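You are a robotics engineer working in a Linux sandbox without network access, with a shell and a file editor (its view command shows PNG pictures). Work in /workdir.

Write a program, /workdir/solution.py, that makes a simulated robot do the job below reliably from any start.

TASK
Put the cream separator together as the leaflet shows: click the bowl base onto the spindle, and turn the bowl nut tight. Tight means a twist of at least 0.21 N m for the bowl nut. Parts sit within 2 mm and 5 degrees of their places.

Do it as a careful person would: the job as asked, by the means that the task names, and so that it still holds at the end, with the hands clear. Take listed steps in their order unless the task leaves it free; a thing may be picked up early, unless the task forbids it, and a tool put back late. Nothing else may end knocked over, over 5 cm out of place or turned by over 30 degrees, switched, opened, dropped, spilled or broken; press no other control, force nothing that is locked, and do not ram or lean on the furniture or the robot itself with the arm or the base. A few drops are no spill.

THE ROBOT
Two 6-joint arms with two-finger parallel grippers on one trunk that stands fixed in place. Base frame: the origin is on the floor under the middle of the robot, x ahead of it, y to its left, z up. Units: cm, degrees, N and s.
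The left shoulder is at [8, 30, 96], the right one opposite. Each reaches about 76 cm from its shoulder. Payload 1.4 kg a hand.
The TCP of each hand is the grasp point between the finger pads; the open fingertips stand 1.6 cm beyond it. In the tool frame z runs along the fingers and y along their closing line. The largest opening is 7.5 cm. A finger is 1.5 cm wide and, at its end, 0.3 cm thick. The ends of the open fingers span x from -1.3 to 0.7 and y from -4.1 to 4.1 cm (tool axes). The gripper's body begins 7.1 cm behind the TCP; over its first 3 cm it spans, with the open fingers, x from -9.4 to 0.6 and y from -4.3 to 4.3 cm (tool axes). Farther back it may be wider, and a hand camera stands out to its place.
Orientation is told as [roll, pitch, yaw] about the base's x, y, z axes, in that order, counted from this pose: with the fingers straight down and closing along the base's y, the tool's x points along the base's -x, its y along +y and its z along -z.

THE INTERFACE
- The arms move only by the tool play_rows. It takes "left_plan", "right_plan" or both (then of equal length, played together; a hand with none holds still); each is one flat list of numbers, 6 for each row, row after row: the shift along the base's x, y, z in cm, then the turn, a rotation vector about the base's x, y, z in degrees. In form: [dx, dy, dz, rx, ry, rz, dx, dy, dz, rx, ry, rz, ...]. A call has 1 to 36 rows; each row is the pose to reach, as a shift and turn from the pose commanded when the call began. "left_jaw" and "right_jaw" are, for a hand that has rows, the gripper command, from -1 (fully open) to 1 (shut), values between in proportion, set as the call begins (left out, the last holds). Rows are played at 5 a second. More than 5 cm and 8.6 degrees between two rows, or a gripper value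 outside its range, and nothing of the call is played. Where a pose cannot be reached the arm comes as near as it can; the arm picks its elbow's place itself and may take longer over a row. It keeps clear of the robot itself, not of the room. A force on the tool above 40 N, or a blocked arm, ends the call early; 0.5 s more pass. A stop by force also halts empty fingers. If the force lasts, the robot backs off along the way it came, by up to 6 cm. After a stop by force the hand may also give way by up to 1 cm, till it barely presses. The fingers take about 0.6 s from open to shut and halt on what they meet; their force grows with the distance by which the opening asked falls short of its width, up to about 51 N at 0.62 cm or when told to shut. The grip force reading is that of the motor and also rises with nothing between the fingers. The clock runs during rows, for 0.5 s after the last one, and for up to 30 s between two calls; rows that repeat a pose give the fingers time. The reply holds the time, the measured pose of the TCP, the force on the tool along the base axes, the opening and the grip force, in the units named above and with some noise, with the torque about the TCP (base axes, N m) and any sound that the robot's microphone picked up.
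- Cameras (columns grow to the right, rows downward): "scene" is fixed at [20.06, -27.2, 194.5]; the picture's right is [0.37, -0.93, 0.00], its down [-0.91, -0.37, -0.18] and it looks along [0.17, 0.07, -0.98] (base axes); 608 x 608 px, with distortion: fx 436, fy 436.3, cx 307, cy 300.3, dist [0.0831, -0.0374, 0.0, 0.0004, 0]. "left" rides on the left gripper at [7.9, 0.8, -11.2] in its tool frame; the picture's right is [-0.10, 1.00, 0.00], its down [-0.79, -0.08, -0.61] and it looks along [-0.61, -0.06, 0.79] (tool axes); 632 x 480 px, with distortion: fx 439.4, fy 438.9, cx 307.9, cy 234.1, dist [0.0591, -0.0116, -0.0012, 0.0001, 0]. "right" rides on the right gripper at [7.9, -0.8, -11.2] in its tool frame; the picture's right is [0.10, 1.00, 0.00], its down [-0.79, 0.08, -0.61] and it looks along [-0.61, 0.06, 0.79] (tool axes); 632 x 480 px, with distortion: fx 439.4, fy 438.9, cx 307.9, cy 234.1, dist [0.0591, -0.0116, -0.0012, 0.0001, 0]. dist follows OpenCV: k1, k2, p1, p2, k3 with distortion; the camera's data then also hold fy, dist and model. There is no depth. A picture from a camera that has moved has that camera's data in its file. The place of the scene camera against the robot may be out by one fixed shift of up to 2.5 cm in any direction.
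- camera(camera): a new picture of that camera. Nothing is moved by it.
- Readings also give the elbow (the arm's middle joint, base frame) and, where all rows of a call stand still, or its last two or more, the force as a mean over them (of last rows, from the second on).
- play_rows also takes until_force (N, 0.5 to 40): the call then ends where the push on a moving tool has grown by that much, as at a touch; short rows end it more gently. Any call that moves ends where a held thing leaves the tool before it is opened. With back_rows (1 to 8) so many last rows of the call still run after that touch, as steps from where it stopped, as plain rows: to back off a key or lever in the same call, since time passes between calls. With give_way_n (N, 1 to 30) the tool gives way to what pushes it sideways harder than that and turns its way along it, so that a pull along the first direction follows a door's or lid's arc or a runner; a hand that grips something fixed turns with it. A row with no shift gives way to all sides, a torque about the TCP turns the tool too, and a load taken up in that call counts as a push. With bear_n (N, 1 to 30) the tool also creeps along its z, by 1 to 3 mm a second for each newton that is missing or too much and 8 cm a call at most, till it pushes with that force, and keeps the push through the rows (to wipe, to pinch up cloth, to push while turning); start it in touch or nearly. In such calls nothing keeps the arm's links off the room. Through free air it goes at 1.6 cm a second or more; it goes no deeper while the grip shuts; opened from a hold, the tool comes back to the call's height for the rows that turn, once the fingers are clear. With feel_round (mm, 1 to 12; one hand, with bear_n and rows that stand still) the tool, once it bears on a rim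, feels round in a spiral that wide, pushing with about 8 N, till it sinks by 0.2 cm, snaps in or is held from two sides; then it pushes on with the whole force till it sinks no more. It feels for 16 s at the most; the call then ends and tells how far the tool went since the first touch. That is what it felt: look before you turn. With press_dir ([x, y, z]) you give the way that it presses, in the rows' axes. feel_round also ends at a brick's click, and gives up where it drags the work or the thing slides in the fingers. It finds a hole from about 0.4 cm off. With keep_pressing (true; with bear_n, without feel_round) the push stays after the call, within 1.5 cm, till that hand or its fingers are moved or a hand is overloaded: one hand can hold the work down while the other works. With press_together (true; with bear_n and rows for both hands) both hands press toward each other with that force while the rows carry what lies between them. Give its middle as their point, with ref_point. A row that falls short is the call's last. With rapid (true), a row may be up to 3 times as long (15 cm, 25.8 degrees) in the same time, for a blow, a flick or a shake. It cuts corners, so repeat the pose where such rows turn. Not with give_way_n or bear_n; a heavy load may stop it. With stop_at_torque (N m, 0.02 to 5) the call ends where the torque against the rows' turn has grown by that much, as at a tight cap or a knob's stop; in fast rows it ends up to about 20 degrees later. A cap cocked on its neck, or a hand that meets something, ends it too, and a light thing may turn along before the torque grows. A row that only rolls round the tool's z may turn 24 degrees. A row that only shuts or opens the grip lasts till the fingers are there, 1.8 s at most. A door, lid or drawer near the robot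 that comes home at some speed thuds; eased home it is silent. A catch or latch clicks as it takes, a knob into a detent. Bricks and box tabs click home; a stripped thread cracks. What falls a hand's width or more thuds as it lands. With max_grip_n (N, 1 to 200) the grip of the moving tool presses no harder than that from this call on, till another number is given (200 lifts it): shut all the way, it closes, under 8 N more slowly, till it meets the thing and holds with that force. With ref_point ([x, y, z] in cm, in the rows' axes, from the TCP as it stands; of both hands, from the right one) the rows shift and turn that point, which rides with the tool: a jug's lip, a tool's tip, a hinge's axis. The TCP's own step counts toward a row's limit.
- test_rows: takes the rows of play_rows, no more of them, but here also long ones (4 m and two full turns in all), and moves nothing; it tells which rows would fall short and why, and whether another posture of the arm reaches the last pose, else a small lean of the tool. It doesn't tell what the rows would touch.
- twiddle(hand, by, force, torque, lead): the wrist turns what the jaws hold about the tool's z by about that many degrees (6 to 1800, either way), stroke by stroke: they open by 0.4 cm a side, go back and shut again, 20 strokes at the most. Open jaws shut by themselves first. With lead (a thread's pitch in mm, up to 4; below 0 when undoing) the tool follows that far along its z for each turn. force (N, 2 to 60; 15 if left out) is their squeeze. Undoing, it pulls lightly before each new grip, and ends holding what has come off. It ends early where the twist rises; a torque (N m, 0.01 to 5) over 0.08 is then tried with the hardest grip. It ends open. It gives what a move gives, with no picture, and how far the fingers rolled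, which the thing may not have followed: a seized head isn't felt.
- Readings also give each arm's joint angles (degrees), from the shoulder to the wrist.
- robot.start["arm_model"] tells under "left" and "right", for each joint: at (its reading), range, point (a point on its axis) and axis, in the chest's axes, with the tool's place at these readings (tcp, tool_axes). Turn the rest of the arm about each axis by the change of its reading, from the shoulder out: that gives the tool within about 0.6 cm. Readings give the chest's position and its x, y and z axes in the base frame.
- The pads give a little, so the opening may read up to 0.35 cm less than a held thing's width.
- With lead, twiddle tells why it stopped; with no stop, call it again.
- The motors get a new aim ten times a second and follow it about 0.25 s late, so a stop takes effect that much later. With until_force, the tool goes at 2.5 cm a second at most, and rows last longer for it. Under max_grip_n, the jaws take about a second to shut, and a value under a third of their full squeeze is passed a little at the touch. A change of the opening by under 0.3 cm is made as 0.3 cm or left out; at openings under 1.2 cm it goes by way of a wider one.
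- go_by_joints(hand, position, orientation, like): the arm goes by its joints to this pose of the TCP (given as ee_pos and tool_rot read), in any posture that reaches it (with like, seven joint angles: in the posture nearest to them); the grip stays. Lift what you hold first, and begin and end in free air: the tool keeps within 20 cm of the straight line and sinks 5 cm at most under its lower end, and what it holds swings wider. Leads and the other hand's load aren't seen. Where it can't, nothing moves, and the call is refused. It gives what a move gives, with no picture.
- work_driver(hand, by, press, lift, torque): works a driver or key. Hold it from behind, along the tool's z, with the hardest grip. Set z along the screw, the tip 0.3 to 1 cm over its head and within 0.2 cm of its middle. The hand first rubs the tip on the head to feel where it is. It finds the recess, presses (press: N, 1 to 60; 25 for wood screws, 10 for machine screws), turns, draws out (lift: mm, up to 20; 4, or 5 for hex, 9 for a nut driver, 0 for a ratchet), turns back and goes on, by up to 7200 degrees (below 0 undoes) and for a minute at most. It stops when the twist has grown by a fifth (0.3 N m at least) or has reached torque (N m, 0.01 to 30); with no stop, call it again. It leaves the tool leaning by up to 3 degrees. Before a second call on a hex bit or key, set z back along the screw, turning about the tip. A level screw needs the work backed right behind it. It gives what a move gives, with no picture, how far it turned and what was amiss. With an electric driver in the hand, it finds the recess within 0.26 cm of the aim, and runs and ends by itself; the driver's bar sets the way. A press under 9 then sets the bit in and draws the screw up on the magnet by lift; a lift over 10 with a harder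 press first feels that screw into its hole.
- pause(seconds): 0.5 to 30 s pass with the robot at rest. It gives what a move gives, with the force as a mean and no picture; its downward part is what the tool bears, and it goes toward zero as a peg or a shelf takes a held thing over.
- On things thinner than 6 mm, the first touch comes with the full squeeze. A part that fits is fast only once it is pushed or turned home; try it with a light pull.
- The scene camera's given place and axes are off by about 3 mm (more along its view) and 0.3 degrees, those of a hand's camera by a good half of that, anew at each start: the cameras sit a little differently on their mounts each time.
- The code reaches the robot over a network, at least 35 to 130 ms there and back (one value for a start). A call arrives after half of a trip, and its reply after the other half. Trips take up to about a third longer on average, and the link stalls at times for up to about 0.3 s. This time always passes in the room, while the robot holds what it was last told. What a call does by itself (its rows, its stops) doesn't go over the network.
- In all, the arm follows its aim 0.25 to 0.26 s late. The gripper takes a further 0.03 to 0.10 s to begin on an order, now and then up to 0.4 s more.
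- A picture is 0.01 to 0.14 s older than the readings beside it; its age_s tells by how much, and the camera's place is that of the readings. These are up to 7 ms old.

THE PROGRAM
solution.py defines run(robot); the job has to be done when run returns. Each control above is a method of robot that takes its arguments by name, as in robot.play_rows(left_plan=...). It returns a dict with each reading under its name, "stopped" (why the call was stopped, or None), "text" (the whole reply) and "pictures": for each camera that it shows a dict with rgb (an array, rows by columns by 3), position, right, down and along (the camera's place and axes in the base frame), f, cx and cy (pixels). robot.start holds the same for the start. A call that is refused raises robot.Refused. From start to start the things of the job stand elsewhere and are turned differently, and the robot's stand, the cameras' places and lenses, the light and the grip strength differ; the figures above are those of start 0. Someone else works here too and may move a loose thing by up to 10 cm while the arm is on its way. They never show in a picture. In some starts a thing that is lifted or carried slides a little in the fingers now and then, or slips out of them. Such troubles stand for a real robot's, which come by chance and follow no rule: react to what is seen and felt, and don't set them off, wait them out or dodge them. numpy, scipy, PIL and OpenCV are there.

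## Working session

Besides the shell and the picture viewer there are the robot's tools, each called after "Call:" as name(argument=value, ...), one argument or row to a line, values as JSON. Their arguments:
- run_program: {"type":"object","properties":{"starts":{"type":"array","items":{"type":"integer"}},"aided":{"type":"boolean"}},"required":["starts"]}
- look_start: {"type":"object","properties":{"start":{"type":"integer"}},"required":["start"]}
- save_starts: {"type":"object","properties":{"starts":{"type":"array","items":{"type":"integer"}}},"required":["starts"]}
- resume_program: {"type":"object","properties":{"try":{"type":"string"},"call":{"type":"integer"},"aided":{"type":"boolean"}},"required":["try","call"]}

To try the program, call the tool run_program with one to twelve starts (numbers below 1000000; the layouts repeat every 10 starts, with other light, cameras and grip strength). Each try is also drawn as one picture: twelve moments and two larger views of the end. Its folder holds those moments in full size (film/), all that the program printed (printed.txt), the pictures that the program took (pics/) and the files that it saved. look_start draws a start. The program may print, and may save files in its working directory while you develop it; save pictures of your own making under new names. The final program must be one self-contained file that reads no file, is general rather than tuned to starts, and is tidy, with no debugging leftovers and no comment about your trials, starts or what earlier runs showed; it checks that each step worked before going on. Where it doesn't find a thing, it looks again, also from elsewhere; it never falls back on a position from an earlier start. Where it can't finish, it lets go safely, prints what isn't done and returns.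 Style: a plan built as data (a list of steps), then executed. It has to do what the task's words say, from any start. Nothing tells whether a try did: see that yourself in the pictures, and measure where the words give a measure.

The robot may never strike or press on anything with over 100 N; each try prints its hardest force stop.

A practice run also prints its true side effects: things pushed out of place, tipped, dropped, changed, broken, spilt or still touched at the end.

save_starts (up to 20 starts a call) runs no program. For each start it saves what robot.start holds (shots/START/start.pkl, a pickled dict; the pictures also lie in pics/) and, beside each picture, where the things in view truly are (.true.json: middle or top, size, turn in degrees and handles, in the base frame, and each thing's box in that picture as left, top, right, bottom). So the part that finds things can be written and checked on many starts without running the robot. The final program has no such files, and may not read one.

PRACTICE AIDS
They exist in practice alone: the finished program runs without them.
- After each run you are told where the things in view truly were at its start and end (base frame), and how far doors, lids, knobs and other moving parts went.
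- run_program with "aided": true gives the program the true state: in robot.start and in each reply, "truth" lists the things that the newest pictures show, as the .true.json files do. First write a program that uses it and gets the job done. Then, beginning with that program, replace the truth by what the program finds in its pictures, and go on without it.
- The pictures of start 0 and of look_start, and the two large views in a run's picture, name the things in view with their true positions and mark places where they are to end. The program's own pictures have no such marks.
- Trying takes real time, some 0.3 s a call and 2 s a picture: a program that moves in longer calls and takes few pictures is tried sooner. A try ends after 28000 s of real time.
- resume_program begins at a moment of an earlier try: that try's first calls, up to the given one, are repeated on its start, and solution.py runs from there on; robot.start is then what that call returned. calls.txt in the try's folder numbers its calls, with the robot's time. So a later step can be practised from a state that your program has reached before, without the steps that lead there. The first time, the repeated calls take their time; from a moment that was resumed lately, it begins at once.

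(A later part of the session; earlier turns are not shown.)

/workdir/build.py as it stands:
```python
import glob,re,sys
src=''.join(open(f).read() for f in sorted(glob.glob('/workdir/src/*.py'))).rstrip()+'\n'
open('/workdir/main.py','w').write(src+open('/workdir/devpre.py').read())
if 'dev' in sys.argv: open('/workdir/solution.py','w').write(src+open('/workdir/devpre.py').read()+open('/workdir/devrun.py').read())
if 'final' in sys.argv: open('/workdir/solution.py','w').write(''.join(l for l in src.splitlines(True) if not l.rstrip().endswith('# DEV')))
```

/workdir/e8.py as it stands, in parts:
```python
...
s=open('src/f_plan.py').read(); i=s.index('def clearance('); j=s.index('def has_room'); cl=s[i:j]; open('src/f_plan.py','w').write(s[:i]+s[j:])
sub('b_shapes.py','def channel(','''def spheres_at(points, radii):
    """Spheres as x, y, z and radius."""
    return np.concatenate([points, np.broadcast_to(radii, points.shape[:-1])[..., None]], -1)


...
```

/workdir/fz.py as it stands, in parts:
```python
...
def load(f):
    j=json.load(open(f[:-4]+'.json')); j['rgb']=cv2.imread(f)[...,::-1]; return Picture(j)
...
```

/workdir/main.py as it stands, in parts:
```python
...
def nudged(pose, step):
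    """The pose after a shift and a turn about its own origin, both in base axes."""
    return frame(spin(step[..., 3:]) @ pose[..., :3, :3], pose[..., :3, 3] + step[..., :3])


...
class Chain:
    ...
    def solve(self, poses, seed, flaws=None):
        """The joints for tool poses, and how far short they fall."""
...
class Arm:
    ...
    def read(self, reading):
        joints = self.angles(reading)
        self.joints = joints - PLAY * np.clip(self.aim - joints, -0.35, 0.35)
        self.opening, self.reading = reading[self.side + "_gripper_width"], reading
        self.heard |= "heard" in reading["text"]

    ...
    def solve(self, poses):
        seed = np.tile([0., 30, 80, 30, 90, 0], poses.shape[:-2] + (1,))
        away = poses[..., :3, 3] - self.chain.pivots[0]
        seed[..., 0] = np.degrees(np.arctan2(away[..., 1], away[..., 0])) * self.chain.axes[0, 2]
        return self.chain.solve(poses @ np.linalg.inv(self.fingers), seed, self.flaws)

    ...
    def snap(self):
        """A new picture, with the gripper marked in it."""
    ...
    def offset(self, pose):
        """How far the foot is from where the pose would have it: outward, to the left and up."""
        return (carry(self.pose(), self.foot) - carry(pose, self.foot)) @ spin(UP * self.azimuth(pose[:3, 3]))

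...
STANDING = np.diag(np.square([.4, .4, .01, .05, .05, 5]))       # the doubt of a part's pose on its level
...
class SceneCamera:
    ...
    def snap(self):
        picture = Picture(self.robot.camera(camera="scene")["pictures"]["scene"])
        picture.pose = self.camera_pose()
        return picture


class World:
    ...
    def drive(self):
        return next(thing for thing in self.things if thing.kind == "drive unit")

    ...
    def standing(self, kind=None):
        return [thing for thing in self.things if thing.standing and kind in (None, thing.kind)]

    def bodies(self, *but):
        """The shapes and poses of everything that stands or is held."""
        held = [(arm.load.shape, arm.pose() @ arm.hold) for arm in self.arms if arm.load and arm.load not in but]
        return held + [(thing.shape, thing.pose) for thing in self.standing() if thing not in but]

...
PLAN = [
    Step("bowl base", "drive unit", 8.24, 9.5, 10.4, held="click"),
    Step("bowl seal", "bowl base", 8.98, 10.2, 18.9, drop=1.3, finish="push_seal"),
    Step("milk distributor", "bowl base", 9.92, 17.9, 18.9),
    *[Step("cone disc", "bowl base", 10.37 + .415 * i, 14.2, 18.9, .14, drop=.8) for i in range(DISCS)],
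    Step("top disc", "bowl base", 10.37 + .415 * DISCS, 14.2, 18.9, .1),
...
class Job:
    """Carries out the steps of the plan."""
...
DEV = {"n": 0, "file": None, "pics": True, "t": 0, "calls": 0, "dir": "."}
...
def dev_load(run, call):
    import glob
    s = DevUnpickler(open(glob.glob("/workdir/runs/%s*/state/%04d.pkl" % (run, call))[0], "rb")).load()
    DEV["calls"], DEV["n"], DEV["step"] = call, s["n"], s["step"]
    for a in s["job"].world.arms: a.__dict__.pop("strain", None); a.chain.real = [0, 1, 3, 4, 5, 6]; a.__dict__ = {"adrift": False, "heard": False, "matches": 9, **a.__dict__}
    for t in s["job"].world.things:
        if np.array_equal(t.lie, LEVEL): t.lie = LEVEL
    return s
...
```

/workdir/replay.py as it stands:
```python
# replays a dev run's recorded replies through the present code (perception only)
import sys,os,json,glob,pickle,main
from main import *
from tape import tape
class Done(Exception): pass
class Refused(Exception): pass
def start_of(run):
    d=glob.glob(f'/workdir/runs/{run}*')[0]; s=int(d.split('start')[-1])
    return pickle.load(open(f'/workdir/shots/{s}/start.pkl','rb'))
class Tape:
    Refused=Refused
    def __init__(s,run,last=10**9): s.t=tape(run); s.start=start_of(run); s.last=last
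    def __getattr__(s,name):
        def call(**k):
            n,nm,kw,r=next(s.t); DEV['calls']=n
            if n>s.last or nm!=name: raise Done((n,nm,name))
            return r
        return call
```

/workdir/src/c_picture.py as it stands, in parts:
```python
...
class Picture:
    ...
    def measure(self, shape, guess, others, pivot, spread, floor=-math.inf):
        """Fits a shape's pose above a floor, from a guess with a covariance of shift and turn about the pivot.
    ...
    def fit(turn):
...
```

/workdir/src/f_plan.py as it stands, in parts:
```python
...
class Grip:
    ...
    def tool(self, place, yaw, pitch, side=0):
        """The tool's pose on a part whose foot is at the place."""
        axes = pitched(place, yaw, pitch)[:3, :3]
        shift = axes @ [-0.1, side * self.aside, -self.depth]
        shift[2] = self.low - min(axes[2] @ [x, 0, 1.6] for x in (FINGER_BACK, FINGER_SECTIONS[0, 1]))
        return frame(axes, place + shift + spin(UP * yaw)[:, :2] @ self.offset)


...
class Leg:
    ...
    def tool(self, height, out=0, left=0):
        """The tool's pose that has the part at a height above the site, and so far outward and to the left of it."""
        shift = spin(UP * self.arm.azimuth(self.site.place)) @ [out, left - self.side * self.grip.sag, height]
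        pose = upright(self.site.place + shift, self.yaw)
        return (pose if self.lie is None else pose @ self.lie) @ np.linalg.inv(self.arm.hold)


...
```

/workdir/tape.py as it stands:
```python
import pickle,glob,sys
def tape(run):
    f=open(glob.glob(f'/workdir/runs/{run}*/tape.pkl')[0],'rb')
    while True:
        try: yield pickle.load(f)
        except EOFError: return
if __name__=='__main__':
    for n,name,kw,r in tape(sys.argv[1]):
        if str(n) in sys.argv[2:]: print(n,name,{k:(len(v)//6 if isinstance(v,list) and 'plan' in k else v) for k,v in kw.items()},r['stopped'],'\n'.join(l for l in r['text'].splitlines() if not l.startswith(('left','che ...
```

Call:
run_program(
  starts=[115,116,117,118,119,120,121,122,123,124],
)

```text
start 115: the program ran to its end; ended at 1833 s after 770 calls; force stops 0; side effects: none; picture: runs/040_start115/film.png
truly, at the start (base frame, cm): bowl seal middle [42.3, -37.2, 76.2], turned -93.0 degrees; milk distributor middle [43.1, -19.2, 76.7], turned -88.0 degrees; cone disc middle [40.8, 22.4, 76.7], turned -92.0 degrees; cone disc middle [40.6, 14.2, 76.7], turned -92.0 degrees; cone disc middle [40.4, 6.0, 76.7], turned -92.0 degrees; cone disc middle [40.2, -2.2, 76.7], turned -92.0 degrees; cone disc middle [49.0, 22.2, 76.7], turned -92.0 degrees; cone disc middle [48.8, 14.0, 76.7], turned -92.0 degrees; cone disc middle [48.6, 5.8, 76.7], turned -92.0 degrees; top disc middle [48.4, -2.4, 77.6], turned -92.0 degrees; bowl hood middle [44.0, -48.4, 77.6], turned -99.0 degrees; bowl guard middle [54.9, -26.8, 76.7], turned -112.0 degrees; skim spout middle [63.4, 6.8, 75.2], turned 77.0 degrees; cream spout middle [77.2, -23.6, 75.2], turned -67.0 degrees; float chamber middle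 [57.0, -42.5, 76.2], turned -94.0 degrees; milk float middle [62.4, -57.4, 75.0], turned -57.0 degrees
truly, at the end (base frame, cm): bowl guard middle [58.5, -13.0, 84.5], turned -103.0 degrees; skim spout middle [57.2, -10.7, 88.0], turned 120.0 degrees; cream spout middle [57.6, -14.8, 90.0], turned -119.0 degrees; float chamber middle [58.7, -13.0, 93.0], turned -62.0 degrees; milk tank middle [58.7, -12.9, 97.9], turned -132.0 degrees; tank stopper middle [58.6, -13.0, 99.4], turned -45.0 degrees; seal rest middle [42.3, -37.1, 75.0], turned -93.0 degrees
Trying again, as stopped in row 21 (right hand): the held thing left the tool; the commanded pose is now the measured one.
Trying again, as stopped in row 19 (right hand): the held thing left the tool; the commanded pose is now the measured one.

start 116: the program ran to its end; ended at 2105 s after 894 calls; force stops 0; side effects: none; picture: runs/040_start116/film.png
truly, at the start (base frame, cm): bowl seal middle [43.8, -38.2, 76.2], turned -95.0 degrees; milk distributor middle [39.9, -19.4, 76.7], turned -84.0 degrees; cone disc middle [43.7, 26.1, 76.7], turned -96.0 degrees; cone disc middle [42.9, 17.9, 76.7], turned -96.0 degrees; cone disc middle [42.1, 9.8, 76.7], turned -96.0 degrees; cone disc middle [41.3, 1.6, 76.7], turned -96.0 degrees; cone disc middle [51.9, 25.2, 76.7], turned -96.0 degrees; cone disc middle [51.0, 17.1, 76.7], turned -96.0 degrees; cone disc middle [50.2, 8.9, 76.7], turned -96.0 degrees; top disc middle [49.4, 0.8, 77.6], turned -96.0 degrees; bowl hood middle [42.3, -48.4, 77.6], turned -112.0 degrees; bowl guard middle [56.0, -28.0, 76.7], turned -94.0 degrees; skim spout middle [64.9, 4.5, 75.2], turned 70.0 degrees; cream spout middle [76.1,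 -25.2, 75.2], turned -109.0 degrees; float chamber middle [57.7, -43.0, 76.2], turned -90.0 degrees; milk float middle [55.0, -54.6, 75.0], turned -114.0 degrees
truly, at the end (base frame, cm): bowl guard middle [58.4, -13.1, 84.5], turned -87.0 degrees; skim spout middle [57.2, -10.8, 88.0], turned 120.0 degrees; cream spout middle [57.4, -14.9, 90.0], turned -119.0 degrees; float chamber middle [58.3, -13.1, 93.0], turned -60.0 degrees; milk tank middle [58.4, -13.1, 97.9], turned -121.0 degrees; tank stopper middle [58.3, -13.1, 99.4], turned -60.0 degrees; seal rest middle [43.8, -38.2, 75.0], turned -95.0 degrees
Trying again, as the milk distributor has slid in the fingers.
Trying again, as the peg is not where it was.
Trying again, as the skim spout does not sit in its place.
Trying again, as the milk tank is not where it was.

start 117: the program ran to its end; ended at 2053 s after 840 calls; force stops 0; side effects: none; picture: runs/040_start117/film.png
truly, at the start (base frame, cm): bowl seal middle [44.6, -38.9, 76.2], turned -80.0 degrees; milk distributor middle [48.7, -18.2, 76.7], turned -85.0 degrees; cone disc middle [42.4, 31.0, 76.7], turned -89.0 degrees; cone disc middle [42.6, 22.8, 76.7], turned -89.0 degrees; cone disc middle [42.7, 14.6, 76.7], turned -89.0 degrees; cone disc middle [42.9, 6.4, 76.7], turned -89.0 degrees; cone disc middle [50.6, 31.1, 76.7], turned -89.0 degrees; cone disc middle [50.8, 22.9, 76.7], turned -89.0 degrees; cone disc middle [50.9, 14.7, 76.7], turned -89.0 degrees; top disc middle [51.1, 6.6, 77.6], turned -89.0 degrees; bowl hood middle [45.0, -49.4, 77.6], turned -84.0 degrees; bowl guard middle [56.1, -29.3, 76.7], turned -91.0 degrees; skim spout middle [67.2, 3.1, 75.2], turned 40.0 degrees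; cream spout middle [73.5, -30.5, 75.2], turned -73.0 degrees; float chamber middle [57.5, -43.0, 76.2], turned -91.0 degrees; milk float middle [55.8, -53.4, 75.0], turned -88.0 degrees
truly, at the end (base frame, cm): bowl guard middle [58.5, -13.0, 84.5], turned -83.0 degrees; skim spout middle [57.3, -10.6, 88.0], turned 120.0 degrees; cream spout middle [57.6, -14.8, 90.0], turned -119.0 degrees; float chamber middle [58.5, -13.0, 93.0], turned -61.0 degrees; milk tank middle [58.5, -13.0, 97.9], turned -107.0 degrees; tank stopper middle [58.4, -13.0, 99.4], turned -25.0 degrees; seal rest middle [44.6, -38.9, 75.0], turned -80.0 degrees
Trying again, as the fingers did not close on the cone disc.
Trying again, as the cone disc is not where it was.

start 118: the program ran to its end; ended at 1964 s after 798 calls; force stops 0; side effects: none; picture: runs/040_start118/film.png
truly, at the start (base frame, cm): bowl seal middle [44.1, -37.6, 76.2], turned -79.0 degrees; milk distributor middle [46.7, -17.5, 76.7], turned -94.0 degrees; cone disc middle [44.0, 28.4, 76.7], turned -91.0 degrees; cone disc middle [43.9, 20.2, 76.7], turned -91.0 degrees; cone disc middle [43.7, 12.0, 76.7], turned -91.0 degrees; cone disc middle [43.5, 3.8, 76.7], turned -91.0 degrees; cone disc middle [52.2, 28.2, 76.7], turned -91.0 degrees; cone disc middle [52.1, 20.0, 76.7], turned -91.0 degrees; cone disc middle [51.9, 11.8, 76.7], turned -91.0 degrees; top disc middle [51.7, 3.6, 77.6], turned -91.0 degrees; bowl hood middle [41.0, -49.1, 77.6], turned -95.0 degrees; bowl guard middle [55.2, -27.5, 76.7], turned -92.0 degrees; skim spout middle [64.9, 4.5, 75.2], turned 70.0 degrees; cream spout middle [73.8, -26.9, 75.2], turned -79.0 degrees; float chamber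 middle [59.7, -42.6, 76.2], turned -92.0 degrees; milk float middle [52.1, -57.1, 75.0], turned -112.0 degrees
truly, at the end (base frame, cm): bowl guard middle [58.4, -13.0, 84.5], turned -84.0 degrees; skim spout middle [57.3, -10.7, 88.0], turned 118.0 degrees; cream spout middle [57.4, -14.8, 90.0], turned -123.0 degrees; float chamber middle [58.4, -13.1, 93.0], turned -59.0 degrees; milk tank middle [58.4, -13.1, 97.9], turned -134.0 degrees; tank stopper middle [58.4, -13.1, 99.4], turned -57.0 degrees
Trying again, as stopped in row 8 (right hand): the held thing left the tool; the commanded pose is now the measured one.

start 119: the program ran to its end; ended at 2057 s after 879 calls; force stops 0; side effects: none; picture: runs/040_start119/film.png
truly, at the start (base frame, cm): bowl seal middle [41.0, -37.4, 76.2], turned -93.0 degrees; milk distributor middle [45.8, -6.9, 76.7], turned -84.0 degrees; cone disc middle [42.3, 31.1, 76.7], turned -88.0 degrees; cone disc middle [42.6, 22.9, 76.7], turned -88.0 degrees; cone disc middle [43.0, 14.7, 76.7], turned -88.0 degrees; cone disc middle [43.3, 6.5, 76.7], turned -88.0 degrees; cone disc middle [50.5, 31.4, 76.7], turned -88.0 degrees; cone disc middle [50.8, 23.2, 76.7], turned -88.0 degrees; cone disc middle [51.2, 15.1, 76.7], turned -88.0 degrees; top disc middle [51.5, 6.9, 77.6], turned -88.0 degrees; bowl hood middle [40.8, -47.0, 77.6], turned -90.0 degrees; bowl guard middle [55.7, -28.9, 76.7], turned -93.0 degrees; skim spout middle [67.1, 2.9, 75.2], turned 41.0 degrees; cream spout middle [79.1, -26.3, 75.2], turned -117.0 degrees; float chamber middle [62.9, -42.2, 76.2], turned -86.0 degrees; milk float middle [64.3, -55.9, 75.0], turned -54.0 degrees
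truly, at the end (base frame, cm): bowl guard middle [58.5, -13.0, 84.5], turned -83.0 degrees; skim spout middle [57.1, -10.7, 88.0], turned 119.0 degrees; cream spout middle [57.4, -14.8, 90.0], turned -119.0 degrees; float chamber middle [58.3, -12.9, 93.0], turned -46.0 degrees; milk tank middle [58.2, -12.9, 97.9], turned -156.0 degrees; tank stopper middle [58.2, -13.0, 99.4], turned -44.0 degrees; seal rest middle [41.1, -37.4, 75.0], turned -93.0 degrees
Trying again, as the bowl seal does not go home.
Trying again, as the cream spout does not sit in its place.

start 120: the program ran to its end; ended at 1447 s after 630 calls; force stops 0; side effects: none; picture: runs/040_start120/film.png
truly, at the start (base frame, cm): bowl seal middle [31.9, -59.2, 76.2], turned -75.0 degrees; milk distributor middle [33.2, -32.4, 76.7], turned -112.0 degrees; cone disc middle [32.5, 1.7, 76.7], turned -95.0 degrees; cone disc middle [31.7, -6.5, 76.7], turned -95.0 degrees; cone disc middle [30.9, -14.6, 76.7], turned -95.0 degrees; cone disc middle [30.1, -22.8, 76.7], turned -95.0 degrees; cone disc middle [40.6, 0.9, 76.7], turned -95.0 degrees; cone disc middle [39.8, -7.2, 76.7], turned -95.0 degrees; cone disc middle [39.1, -15.4, 76.7], turned -95.0 degrees; top disc middle [38.3, -23.6, 77.6], turned -95.0 degrees; bowl hood middle [30.6, -68.6, 77.6], turned -89.0 degrees; bowl guard middle [44.2, -48.3, 76.7], turned -95.0 degrees; skim spout middle [54.8, -14.8, 75.2], turned 73.0 degrees; cream spout middle [68.1, -42.8, 75.2], turned -79.0 degrees; float chamber middle [47.7, -61.7, 76.2], turned -92.0 degrees; milk float middle [53.1, -74.6, 75.0], turned -54.0 degrees
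truly, at the end (base frame, cm): milk distributor middle [48.5, -33.0, 86.6], turned -103.0 degrees; cone disc middle [48.5, -33.0, 87.0], turned -143.0 degrees; cone disc middle [48.5, -33.0, 85.8], turned -134.0 degrees; cone disc middle [48.5, -33.0, 85.4], turned -123.0 degrees; cone disc middle [48.5, -33.0, 85.0], turned -156.0 degrees; cone disc middle [48.5, -33.0, 87.4], turned -143.0 degrees; cone disc middle [48.5, -33.0, 86.6], turned -114.0 degrees; cone disc middle [48.5, -33.0, 86.2], turned -114.0 degrees; top disc middle [48.5, -33.0, 88.7], turned -107.0 degrees; bowl guard middle [48.6, -33.0, 84.5], turned -75.0 degrees; skim spout middle [47.3, -30.6, 88.0], turned 120.0 degrees; cream spout middle [47.6, -34.7, 90.0], turned -119.0 degrees; float chamber middle [48.7, -33.0, 93.0], turned -53.0 degrees; milk tank middle [48.7, -33.0, 97.9], turned -130.0 degrees; tank stopper middle [48.6, -32.9, 99.4], turned -86.0 degrees; bowl base middle [48.5, -33.0, 87.1], turned -42.0 degrees
Trying again, as a pose was out of reach.
Trying again, as a pose was out of reach.
Trying again, as a pose was out of reach.

start 121: the program ran to its end; ended at 1809 s after 743 calls; force stops 1, the hardest at 40 N; side effects: none; picture: runs/040_start121/film.png
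truly, at the start (base frame, cm): bowl seal middle [42.1, -37.8, 76.2], turned -77.0 degrees; milk distributor middle [40.1, -20.8, 76.7], turned -85.0 degrees; cone disc middle [43.0, 26.0, 76.7], turned -90.0 degrees; cone disc middle [43.0, 17.8, 76.7], turned -90.0 degrees; cone disc middle [43.1, 9.6, 76.7], turned -90.0 degrees; cone disc middle [43.2, 1.4, 76.7], turned -90.0 degrees; cone disc middle [51.2, 26.1, 76.7], turned -90.0 degrees; cone disc middle [51.2, 17.9, 76.7], turned -90.0 degrees; cone disc middle [51.3, 9.7, 76.7], turned -90.0 degrees; top disc middle [51.4, 1.5, 77.6], turned -90.0 degrees; bowl hood middle [40.1, -48.2, 77.6], turned -91.0 degrees; bowl guard middle [54.6, -28.4, 76.7], turned -85.0 degrees; skim spout middle [66.7, 3.8, 75.2], turned 60.0 degrees; cream spout middle [74.5, -29.0, 75.2], turned -62.0 degrees; float chamber middle [54.6, -41.7, 76.2], turned -90.0 degrees; milk float middle [60.0, -54.9, 75.0], turned -101.0 degrees
truly, at the end (base frame, cm): bowl guard middle [58.4, -13.0, 84.5], turned -75.0 degrees; skim spout middle [57.2, -10.6, 88.0], turned 118.0 degrees; cream spout middle [57.4, -14.7, 90.0], turned -120.0 degrees; float chamber middle [58.3, -13.0, 93.0], turned -60.0 degrees; milk tank middle [58.3, -13.0, 97.9], turned -154.0 degrees; tank stopper middle [58.3, -13.0, 99.4], turned -44.0 degrees; seal rest middle [42.1, -37.8, 75.0], turned -77.0 degrees
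Trying again, as the peg is not where it was.
Trying again, as the bowl hood is not where it was.

start 122: the program ran to its end; ended at 1712 s after 704 calls; force stops 0; side effects: none; picture: runs/040_start122/film.png
truly, at the start (base frame, cm): bowl seal middle [43.5, -38.0, 76.2], turned -90.0 degrees; milk distributor middle [48.2, -12.0, 76.7], turned -88.0 degrees; cone disc middle [42.5, 23.4, 76.7], turned -89.0 degrees; cone disc middle [42.7, 15.2, 76.7], turned -89.0 degrees; cone disc middle [42.9, 7.0, 76.7], turned -89.0 degrees; cone disc middle [43.1, -1.2, 76.7], turned -89.0 degrees; cone disc middle [50.7, 23.6, 76.7], turned -89.0 degrees; cone disc middle [50.9, 15.4, 76.7], turned -89.0 degrees; cone disc middle [51.1, 7.2, 76.7], turned -89.0 degrees; top disc middle [51.3, -1.0, 77.6], turned -89.0 degrees; bowl hood middle [43.2, -48.2, 77.6], turned -121.0 degrees; bowl guard middle [54.4, -28.1, 76.7], turned -98.0 degrees; skim spout middle [67.4, 6.5, 75.2], turned 73.0 degrees; cream spout middle [70.6, -29.3, 75.2], turned -73.0 degrees; float chamber middle [57.5, -41.5, 76.2], turned -90.0 degrees; milk float middle [54.0, -57.5, 75.0], turned -101.0 degrees
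truly, at the end (base frame, cm): bowl guard middle [58.4, -12.9, 84.5], turned -90.0 degrees; skim spout middle [57.2, -10.5, 88.0], turned 118.0 degrees; cream spout middle [57.5, -14.6, 90.0], turned -119.0 degrees; milk tank middle [58.4, -12.9, 97.9], turned -133.0 degrees; tank stopper middle [58.3, -13.0, 99.4], turned -62.0 degrees; seal rest middle [43.5, -38.0, 75.0], turned -90.0 degrees
Trying again, as stopped in row 15 (right hand): the held thing left the tool; the commanded pose is now the measured one.

start 123: the program ran to its end; ended at 1706 s after 732 calls; force stops 0; side effects: none; picture: runs/040_start123/film.png
truly, at the start (base frame, cm): bowl seal middle [41.2, -36.4, 76.2], turned -77.0 degrees; milk distributor middle [46.1, -11.9, 76.7], turned -81.0 degrees; cone disc middle [40.9, 28.4, 76.7], turned -90.0 degrees; cone disc middle [40.9, 20.2, 76.7], turned -90.0 degrees; cone disc middle [41.0, 12.0, 76.7], turned -90.0 degrees; cone disc middle [41.0, 3.8, 76.7], turned -90.0 degrees; cone disc middle [49.1, 28.5, 76.7], turned -90.0 degrees; cone disc middle [49.1, 20.3, 76.7], turned -90.0 degrees; cone disc middle [49.2, 12.1, 76.7], turned -90.0 degrees; top disc middle [49.2, 3.9, 77.6], turned -90.0 degrees; bowl hood middle [40.8, -47.1, 77.6], turned -99.0 degrees; bowl guard middle [54.1, -27.2, 76.7], turned -87.0 degrees; skim spout middle [65.3, 5.7, 75.2], turned 74.0 degrees; cream spout middle [76.4, -29.5, 75.2], turned -112.0 degrees; float chamber middle [57.5, -42.1, 76.2], turned -83.0 degrees; milk float middle [47.4, -55.4, 75.0], turned -90.0 degrees
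truly, at the end (base frame, cm): bowl guard middle [58.5, -13.1, 84.5], turned -76.0 degrees; skim spout middle [57.3, -10.7, 88.0], turned 118.0 degrees; cream spout middle [57.5, -14.8, 90.0], turned -119.0 degrees; float chamber middle [58.6, -13.0, 93.0], turned -53.0 degrees; milk tank middle [58.6, -13.0, 97.9], turned -160.0 degrees; tank stopper middle [58.6, -13.0, 99.4], turned -36.0 degrees; seal rest middle [41.2, -36.4, 75.0], turned -77.0 degrees
Trying again, as stopped in row 21 (right hand): the held thing left the tool; the commanded pose is now the measured one.

start 124: the program ran to its end; ended at 2601 s after 894 calls; force stops 0; side effects: sep hood on the floor; picture: runs/040_start124/film.png
truly, at the start (base frame, cm): bowl seal middle [42.9, -39.1, 76.2], turned -99.0 degrees; milk distributor middle [40.1, -19.0, 76.7], turned -84.0 degrees; cone disc middle [42.2, 23.8, 76.7], turned -89.0 degrees; cone disc middle [42.3, 15.6, 76.7], turned -89.0 degrees; cone disc middle [42.4, 7.4, 76.7], turned -89.0 degrees; cone disc middle [42.5, -0.8, 76.7], turned -89.0 degrees; cone disc middle [50.4, 23.9, 76.7], turned -89.0 degrees; cone disc middle [50.5, 15.7, 76.7], turned -89.0 degrees; cone disc middle [50.6, 7.5, 76.7], turned -89.0 degrees; top disc middle [50.7, -0.7, 77.6], turned -89.0 degrees; bowl hood middle [40.7, -49.3, 77.6], turned -90.0 degrees; bowl guard middle [54.0, -27.3, 76.7], turned -94.0 degrees; skim spout middle [65.0, 5.7, 75.2], turned 74.0 degrees; cream spout middle [73.3, -33.9, 75.2], turned -89.0 degrees; float chamber middle [54.0, -41.8, 76.2], turned -92.0 degrees; milk float middle [55.8, -52.3, 75.0], turned -105.0 degrees
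truly, at the end (base frame, cm): bowl seal middle [58.5, -13.0, 83.3], turned -33.0 degrees; milk distributor middle [58.5, -13.0, 86.6], turned -82.0 degrees; top disc middle [58.5, -13.0, 88.7], turned -100.0 degrees; bowl hood middle [6.3, -74.6, 3.2], turned 106.0 degrees; bowl guard middle [54.0, -27.3, 76.7], turned -94.0 degrees; skim spout middle [68.7, 10.7, 75.2], turned 74.0 degrees; cream spout middle [73.3, -33.9, 75.2], turned -89.0 degrees; float chamber middle [54.0, -41.8, 76.2], turned -92.0 degrees; milk float middle [55.8, -52.3, 75.0], turned -105.0 degrees; milk tank middle [64.2, 27.6, 77.3], turned -111.0 degrees; tank stopper middle [68.2, -55.5, 78.7], turned -118.0 degrees; bowl base middle [58.5, -13.0, 87.1], turned -73.0 degrees; bowl nut middle [47.1, -61.0, 74.6], turned -114.0 degrees; seal rest middle [42.9, -39.1, 75.0], turned -99.0 degrees
truly, parts that move: separator crank turns from 0 (shut) to 360 (open) degrees: 0 at the start, 0 to 0 on the way, 0 at the end
Trying again, as stopped in row 12 (right hand): the held thing left the tool; the commanded pose is now the measured one.
Trying again, as the bowl hood is not to be found.
Trying again, as the bowl hood is not to be found.
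Trying again, as the bowl hood is not to be found.
Trying again, as the bowl hood is not to be found.
Trying again, as the bowl hood is not to be found.
Trying again, as the bowl hood is not to be found.
Stopped, as the bowl hood is not to be found. Not done: bowl hood, bowl nut, bowl guard, skim spout, cream spout, float chamber, milk float, milk tank, tank stopper.
```

```bash
cd /workdir && cmp solution.py final_b.py && echo same
ls runs/040_start124 runs/040_start124/film; ls runs/040_start124/pics | wc -l; ls runs/040_start124/pics | grep scene.png; cat runs/040_start124/printed.txt | head -3
```

```text
same
runs/040_start124:
calls.txt
film
film.png
pics
printed.txt
solution.py

runs/040_start124/film:
00_0s.png
01_63s.png
02_154s.png
03_250s.png
04_514s.png
05_802s.png
06_1044s.png
07_1299s.png
08_1653s.png
09_1999s.png
10_2464s.png
11_2601s.png
672
000_scene.png
004_scene.png
403_scene.png
480_scene.png
563_scene.png
645_scene.png
721_scene.png
802_scene.png
883_scene.png
Trying again, as stopped in row 12 (right hand): the held thing left the tool; the commanded pose is now the measured one.
Trying again, as the bowl hood is not to be found.
Trying again, as the bowl hood is not to be found.
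```

View /workdir/runs/040_start124/film.png

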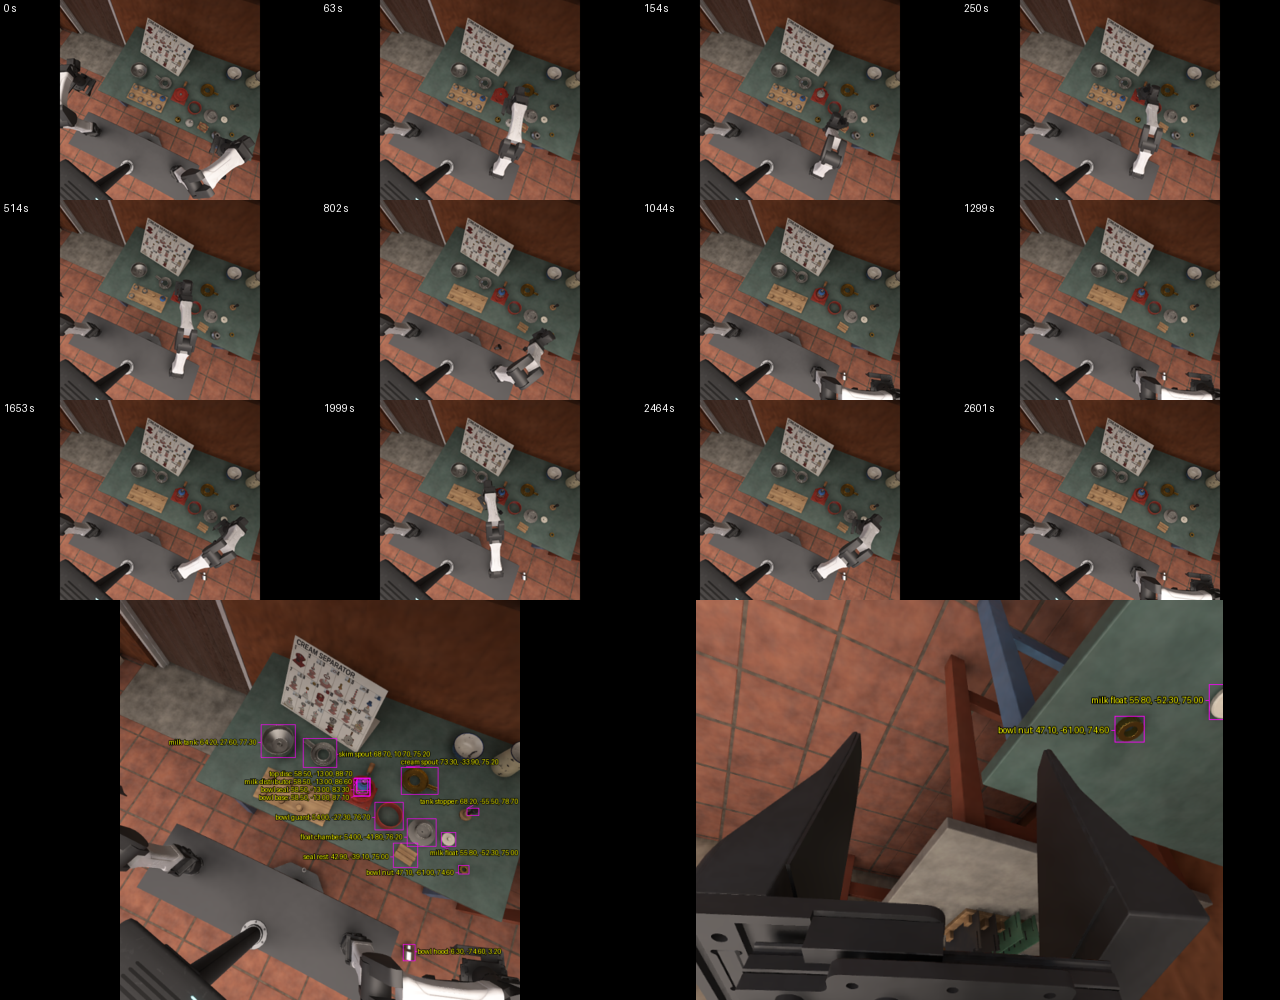

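```bash
cd /workdir && cat > t_tank2.py <<'E'
from replay import *
main.dev_picture=lambda *a:None; main.dev_state=lambda *a,**k:None
os.makedirs('v/r',exist_ok=True); DEV.update(dir='v/r',file=None)
class Stop(Exception): pass
class R:
    Refused=Refused
    def __init__(s,run): s.L=list(tape(run)); s.i=1; s.one=None
    def camera(s,**k):
        if s.one: return s.one
        assert s.L[s.i][1]=='camera',s.L[s.i][:2]; s.i+=1; return s.L[s.i-1][3]
    def play_rows(s,**k):
        while s.L[s.i][1]=='camera': s.i+=1
        s.i+=1; return s.L[s.i-1][3]
def stop(self,leg): raise Stop(leg)
Job.press_in=stop
for run in sys.argv[1:]:
    DEV['robot']=rb=R(run); job=dev_load('035_start107',770)['job']; w=job.world
    try: job.fit(PLAN[19])
    except Stop as e: leg=e.args[0]
    arm=leg.arm; tank=w.standing('milk tank')[0]; print(run,rb.L[rb.i][0],'tank belief',tank.place-w.drive.place)
    for n,name,kw,r in rb.L[rb.i:]:
        if name=='play_rows':
            rows=np.array(kw['right_plan']).reshape(-1,6); arm.aim=arm.chain.solve(nudged(arm.chain.pose(arm.aim),rows[-1]),arm.aim)[0]; arm.read(r)
        elif kw['camera']=='right':
            rb.one=r; p=arm.snap(); T={t['name']:t for t in r['truth']}
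            pose,share=p.measure(tank.shape,tank.pose,w.bodies(tank),tank.place,STANDING)
            pose2,share2=p.measure(tank.shape,tank.pose,w.bodies(tank),tank.place,np.diag(np.square([.4,.4,.1,.2,.2,5])))
            print(n,'est',(pose[:3,3]-w.drive.place)[:2],round(share,2),(pose2[:3,3]-w.drive.place)[:2],round(share2,2),'true',np.array(T['milk tank']['centre'][:2])-[58.45,-13.02],'hand',arm.offset(leg.tool(0)))
            if n==805: cv2.imwrite('v/t.png',p.rgb[...,::-1])
E
python3 build.py; OMP_NUM_THREADS=1 python3 t_tank2.py 038_start107 039_start107; sed -n '378,404p' runs/040_start124/calls.txt | tr '\n' ';'; python3 - <<'E'
import json,glob
for f in sorted(glob.glob('/workdir/runs/040_start124/pics/*_right.json')):
    n=int(f.split('/')[-1][:3])
    if 380<=n<=404: d=json.load(open(f)); print(n,d['position'],d['along'])
E
```

```text
038_start107 802 tank belief [ 0.04 -0.06 20.64]
803 est [0.1  0.08] 0.7 [0.09 0.07] 0.77 true [0.15 0.02] hand [-0.16  0.19  1.64]
805 est [-0.04 -0.07] 0.72 [-0.14 -0.07] 0.8 true [-0.15  0.02] hand [-0.46  0.02  0.6 ]
807 est [-0.06  0.05] 0.64 [-0.15  0.04] 0.73 true [-0.15  0.02] hand [-0.45  0.14  0.62]
809 est [-0.09  0.2 ] 0.78 [-0.11  0.19] 0.78 true [-0.05  0.02] hand [-0.34  0.25  0.28]
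811 est [0.01 0.11] 0.72 [-0.07  0.1 ] 0.79 true [-0.05  0.02] hand [-0.32  0.16  0.3 ]
813 est [ 0.12 -0.01] 0.69 [ 0.   -0.06] 0.77 true [-0.05  0.02] hand [-0.31 -0.01  0.05]
815 est [0.06 0.02] 0.72 [-0.03  0.02] 0.78 true [-0.05  0.02] hand [-0.31  0.07  0.04]
817 est [0.04 0.1 ] 0.79 [-0.04  0.06] 0.78 true [0.05 0.02] hand [-0.3   0.1   0.02]
819 est [0.06 0.01] 0.77 [ 0.04 -0.  ] 0.78 true [0.05 0.02] hand [-0.31  0.06  0.02]
821 est [ 0.16 -0.14] 0.75 [ 0.13 -0.16] 0.79 true [0.05 0.02] hand [-0.26 -0.19  0.02]
823 est [ 0.14 -0.24] 0.68 [ 0.04 -0.12] 0.64 true [0.05 0.02] hand [-0.19 -0.17  0.07]
826 est [ 0.02 -0.07] 0.39 [ 0.08 -0.05] 0.6 true [0.05 0.02] hand [-9.1   0.88  4.35]
039_start107 804 tank belief [ 0.04 -0.07 20.64]
805 est [ 0.2  -0.08] 0.6 [ 0.14 -0.16] 0.8 true [0.15 0.02] hand [-0.19 -0.13  0.65]
808 est [0.05 0.04] 0.61 [0.08 0.05] 0.82 true [0.15 0.02] hand [-0.18  0.09  0.55]
810 est [0.09 0.04] 0.75 [0.09 0.04] 0.82 true [0.15 0.02] hand [-0.18  0.08  0.57]
812 est [0.07 0.04] 0.59 [0.11 0.05] 0.83 true [0.15 0.02] hand [-0.16  0.08  0.55]
814 est [ 0.12 -0.02] 0.79 [ 0.13 -0.01] 0.78 true [0.15 0.02] hand [-0.16  0.02  0.59]
816 est [ 0.05 -0.01] 0.62 [0.11 0.07] 0.8 true [0.15 0.12] hand [-0.11  0.12  0.4 ]
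819 est [0.11 0.07] 0.52 [ 0.05 -0.05] 0.48 true [0.25 0.12] hand [-0.02  0.19 -0.  ]
822 est [0.19 0.01] 0.79 [0.19 0.01] 0.82 true [0.25 0.12] hand [-0.02  0.02 -0.01]
827 est [ 0.21 -0.07] 0.42 [ 0.26 -0.05] 0.59 true [0.25 0.12] hand [-9.32  0.9   4.18]
378 871.9 s camera;379 876.1 s play_rows;380 876.1 s camera;381 888.7 s play_rows;382 888.8 s camera;383 891.0 s play_rows;384 891.1 s camera;385 894.0 s play_rows;386 894.1 s camera;387 898.3 s play_rows;388 898.4 s camera;389 912.4 s play_rows;390 912.5 s camera;391 916.0 s play_rows;392 916.1 s camera;393 920.6 s play_rows;394 920.7 s camera;395 936.8 s play_rows;396 936.9 s camera;397 940.3 s play_rows;398 940.4 s camera;399 944.4 s play_rows;400 944.5 s camera;401 947.7 s play_rows;402 947.8 s camera;403 951.8 s play_rows;404 951.9 s camera;382 [45.34, -17.48, 96.35] [0.9209, 0.3436, -0.1842]
386 [28.77, -42.82, 87.69] [0.8573, -0.4817, -0.1817]
391 [28.83, -43.02, 87.63] [0.8598, -0.4783, -0.1787]
401 [33.99, -45.02, 92.23] [0.5553, -0.3017, -0.775]
```

```bash
cd /workdir && cmp solution.py final_b.py && echo same && ls && wc -l src/*.py solution.py
```

```text
same
__pycache__
ba0.py
ba1.pkl
ba1.py
ba2.py
ba3.pkl
ba3.py
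build.py
cfg.py
cfg_inject.py
chan.pkl
col.py
crop.py
crops.py
cz.py
devlib.py
devpre.py
devrun.py
dv.py
e1.py
e10.py
e11.py
e12.py
e2.py
e3.py
e4.py
e5.py
e6.py
e7.py
e8.py
e9.py
ed.py
err1.py
err2.py
err3.py
errdata.pkl
fin.py
final_a.py
final_b.py
find20.pkl
find25.pkl
fingers.py
fl.py
fz.py
geo.py
gt.pkl
hough.py
hough_peg.py
hs.py
kin.py
la.sh
late.sh
leaf.py
lg.sh
lint.py
low.py
ls.py
m1.txt
m2.txt
main.py
main_old.py
mock.py
nut.sh
pegfit.py
pics
poses.py
poses0.pkl
poses12.pkl
poses2.pkl
poses22.pkl
prof0.py
prof1.py
ps.py
raw.py
replay.py
runs
seals.py
sh.py
shots
sl2.py
slips.py
solution.py
src
src_bak1
src_bak10
src_bak11
src_bak2
src_bak3
src_bak4
src_bak5
src_bak6
src_bak7
src_bak8
src_bak9
start0
t_104.py
t_ask2.py
t_askew.py
t_askplan.py
t_block.py
t_body.py
t_chan.py
t_chan2.py
t_chan3.py
t_col.py
t_col2.py
t_drift.py
t_dropsim.py
t_dy.py
t_dy2.py
t_elbow.py
t_fall.py
t_find.py
t_fing.py
t_hold.py
t_hook.py
t_lag.py
t_lineup.py
t_load.py
t_load2.py
t_map.py
t_mem.py
t_nov.py
t_plan.py
t_push.py
t_right.py
t_route.py
t_seal.py
t_study.py
t_surv.py
t_tank.py
t_tank2.py
t_under.py
t_w.py
t_yaw.py
tape.py
tile.py
under.pkl
v
vis.py
yaws.py
   106 src/a_geometry.py
   227 src/b_shapes.py
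   424 src/c_picture.py
   436 src/d_arm.py
   298 src/e_world.py
   391 src/f_plan.py
   670 src/g_job.py
  2504 solution.py
  5056 total
```

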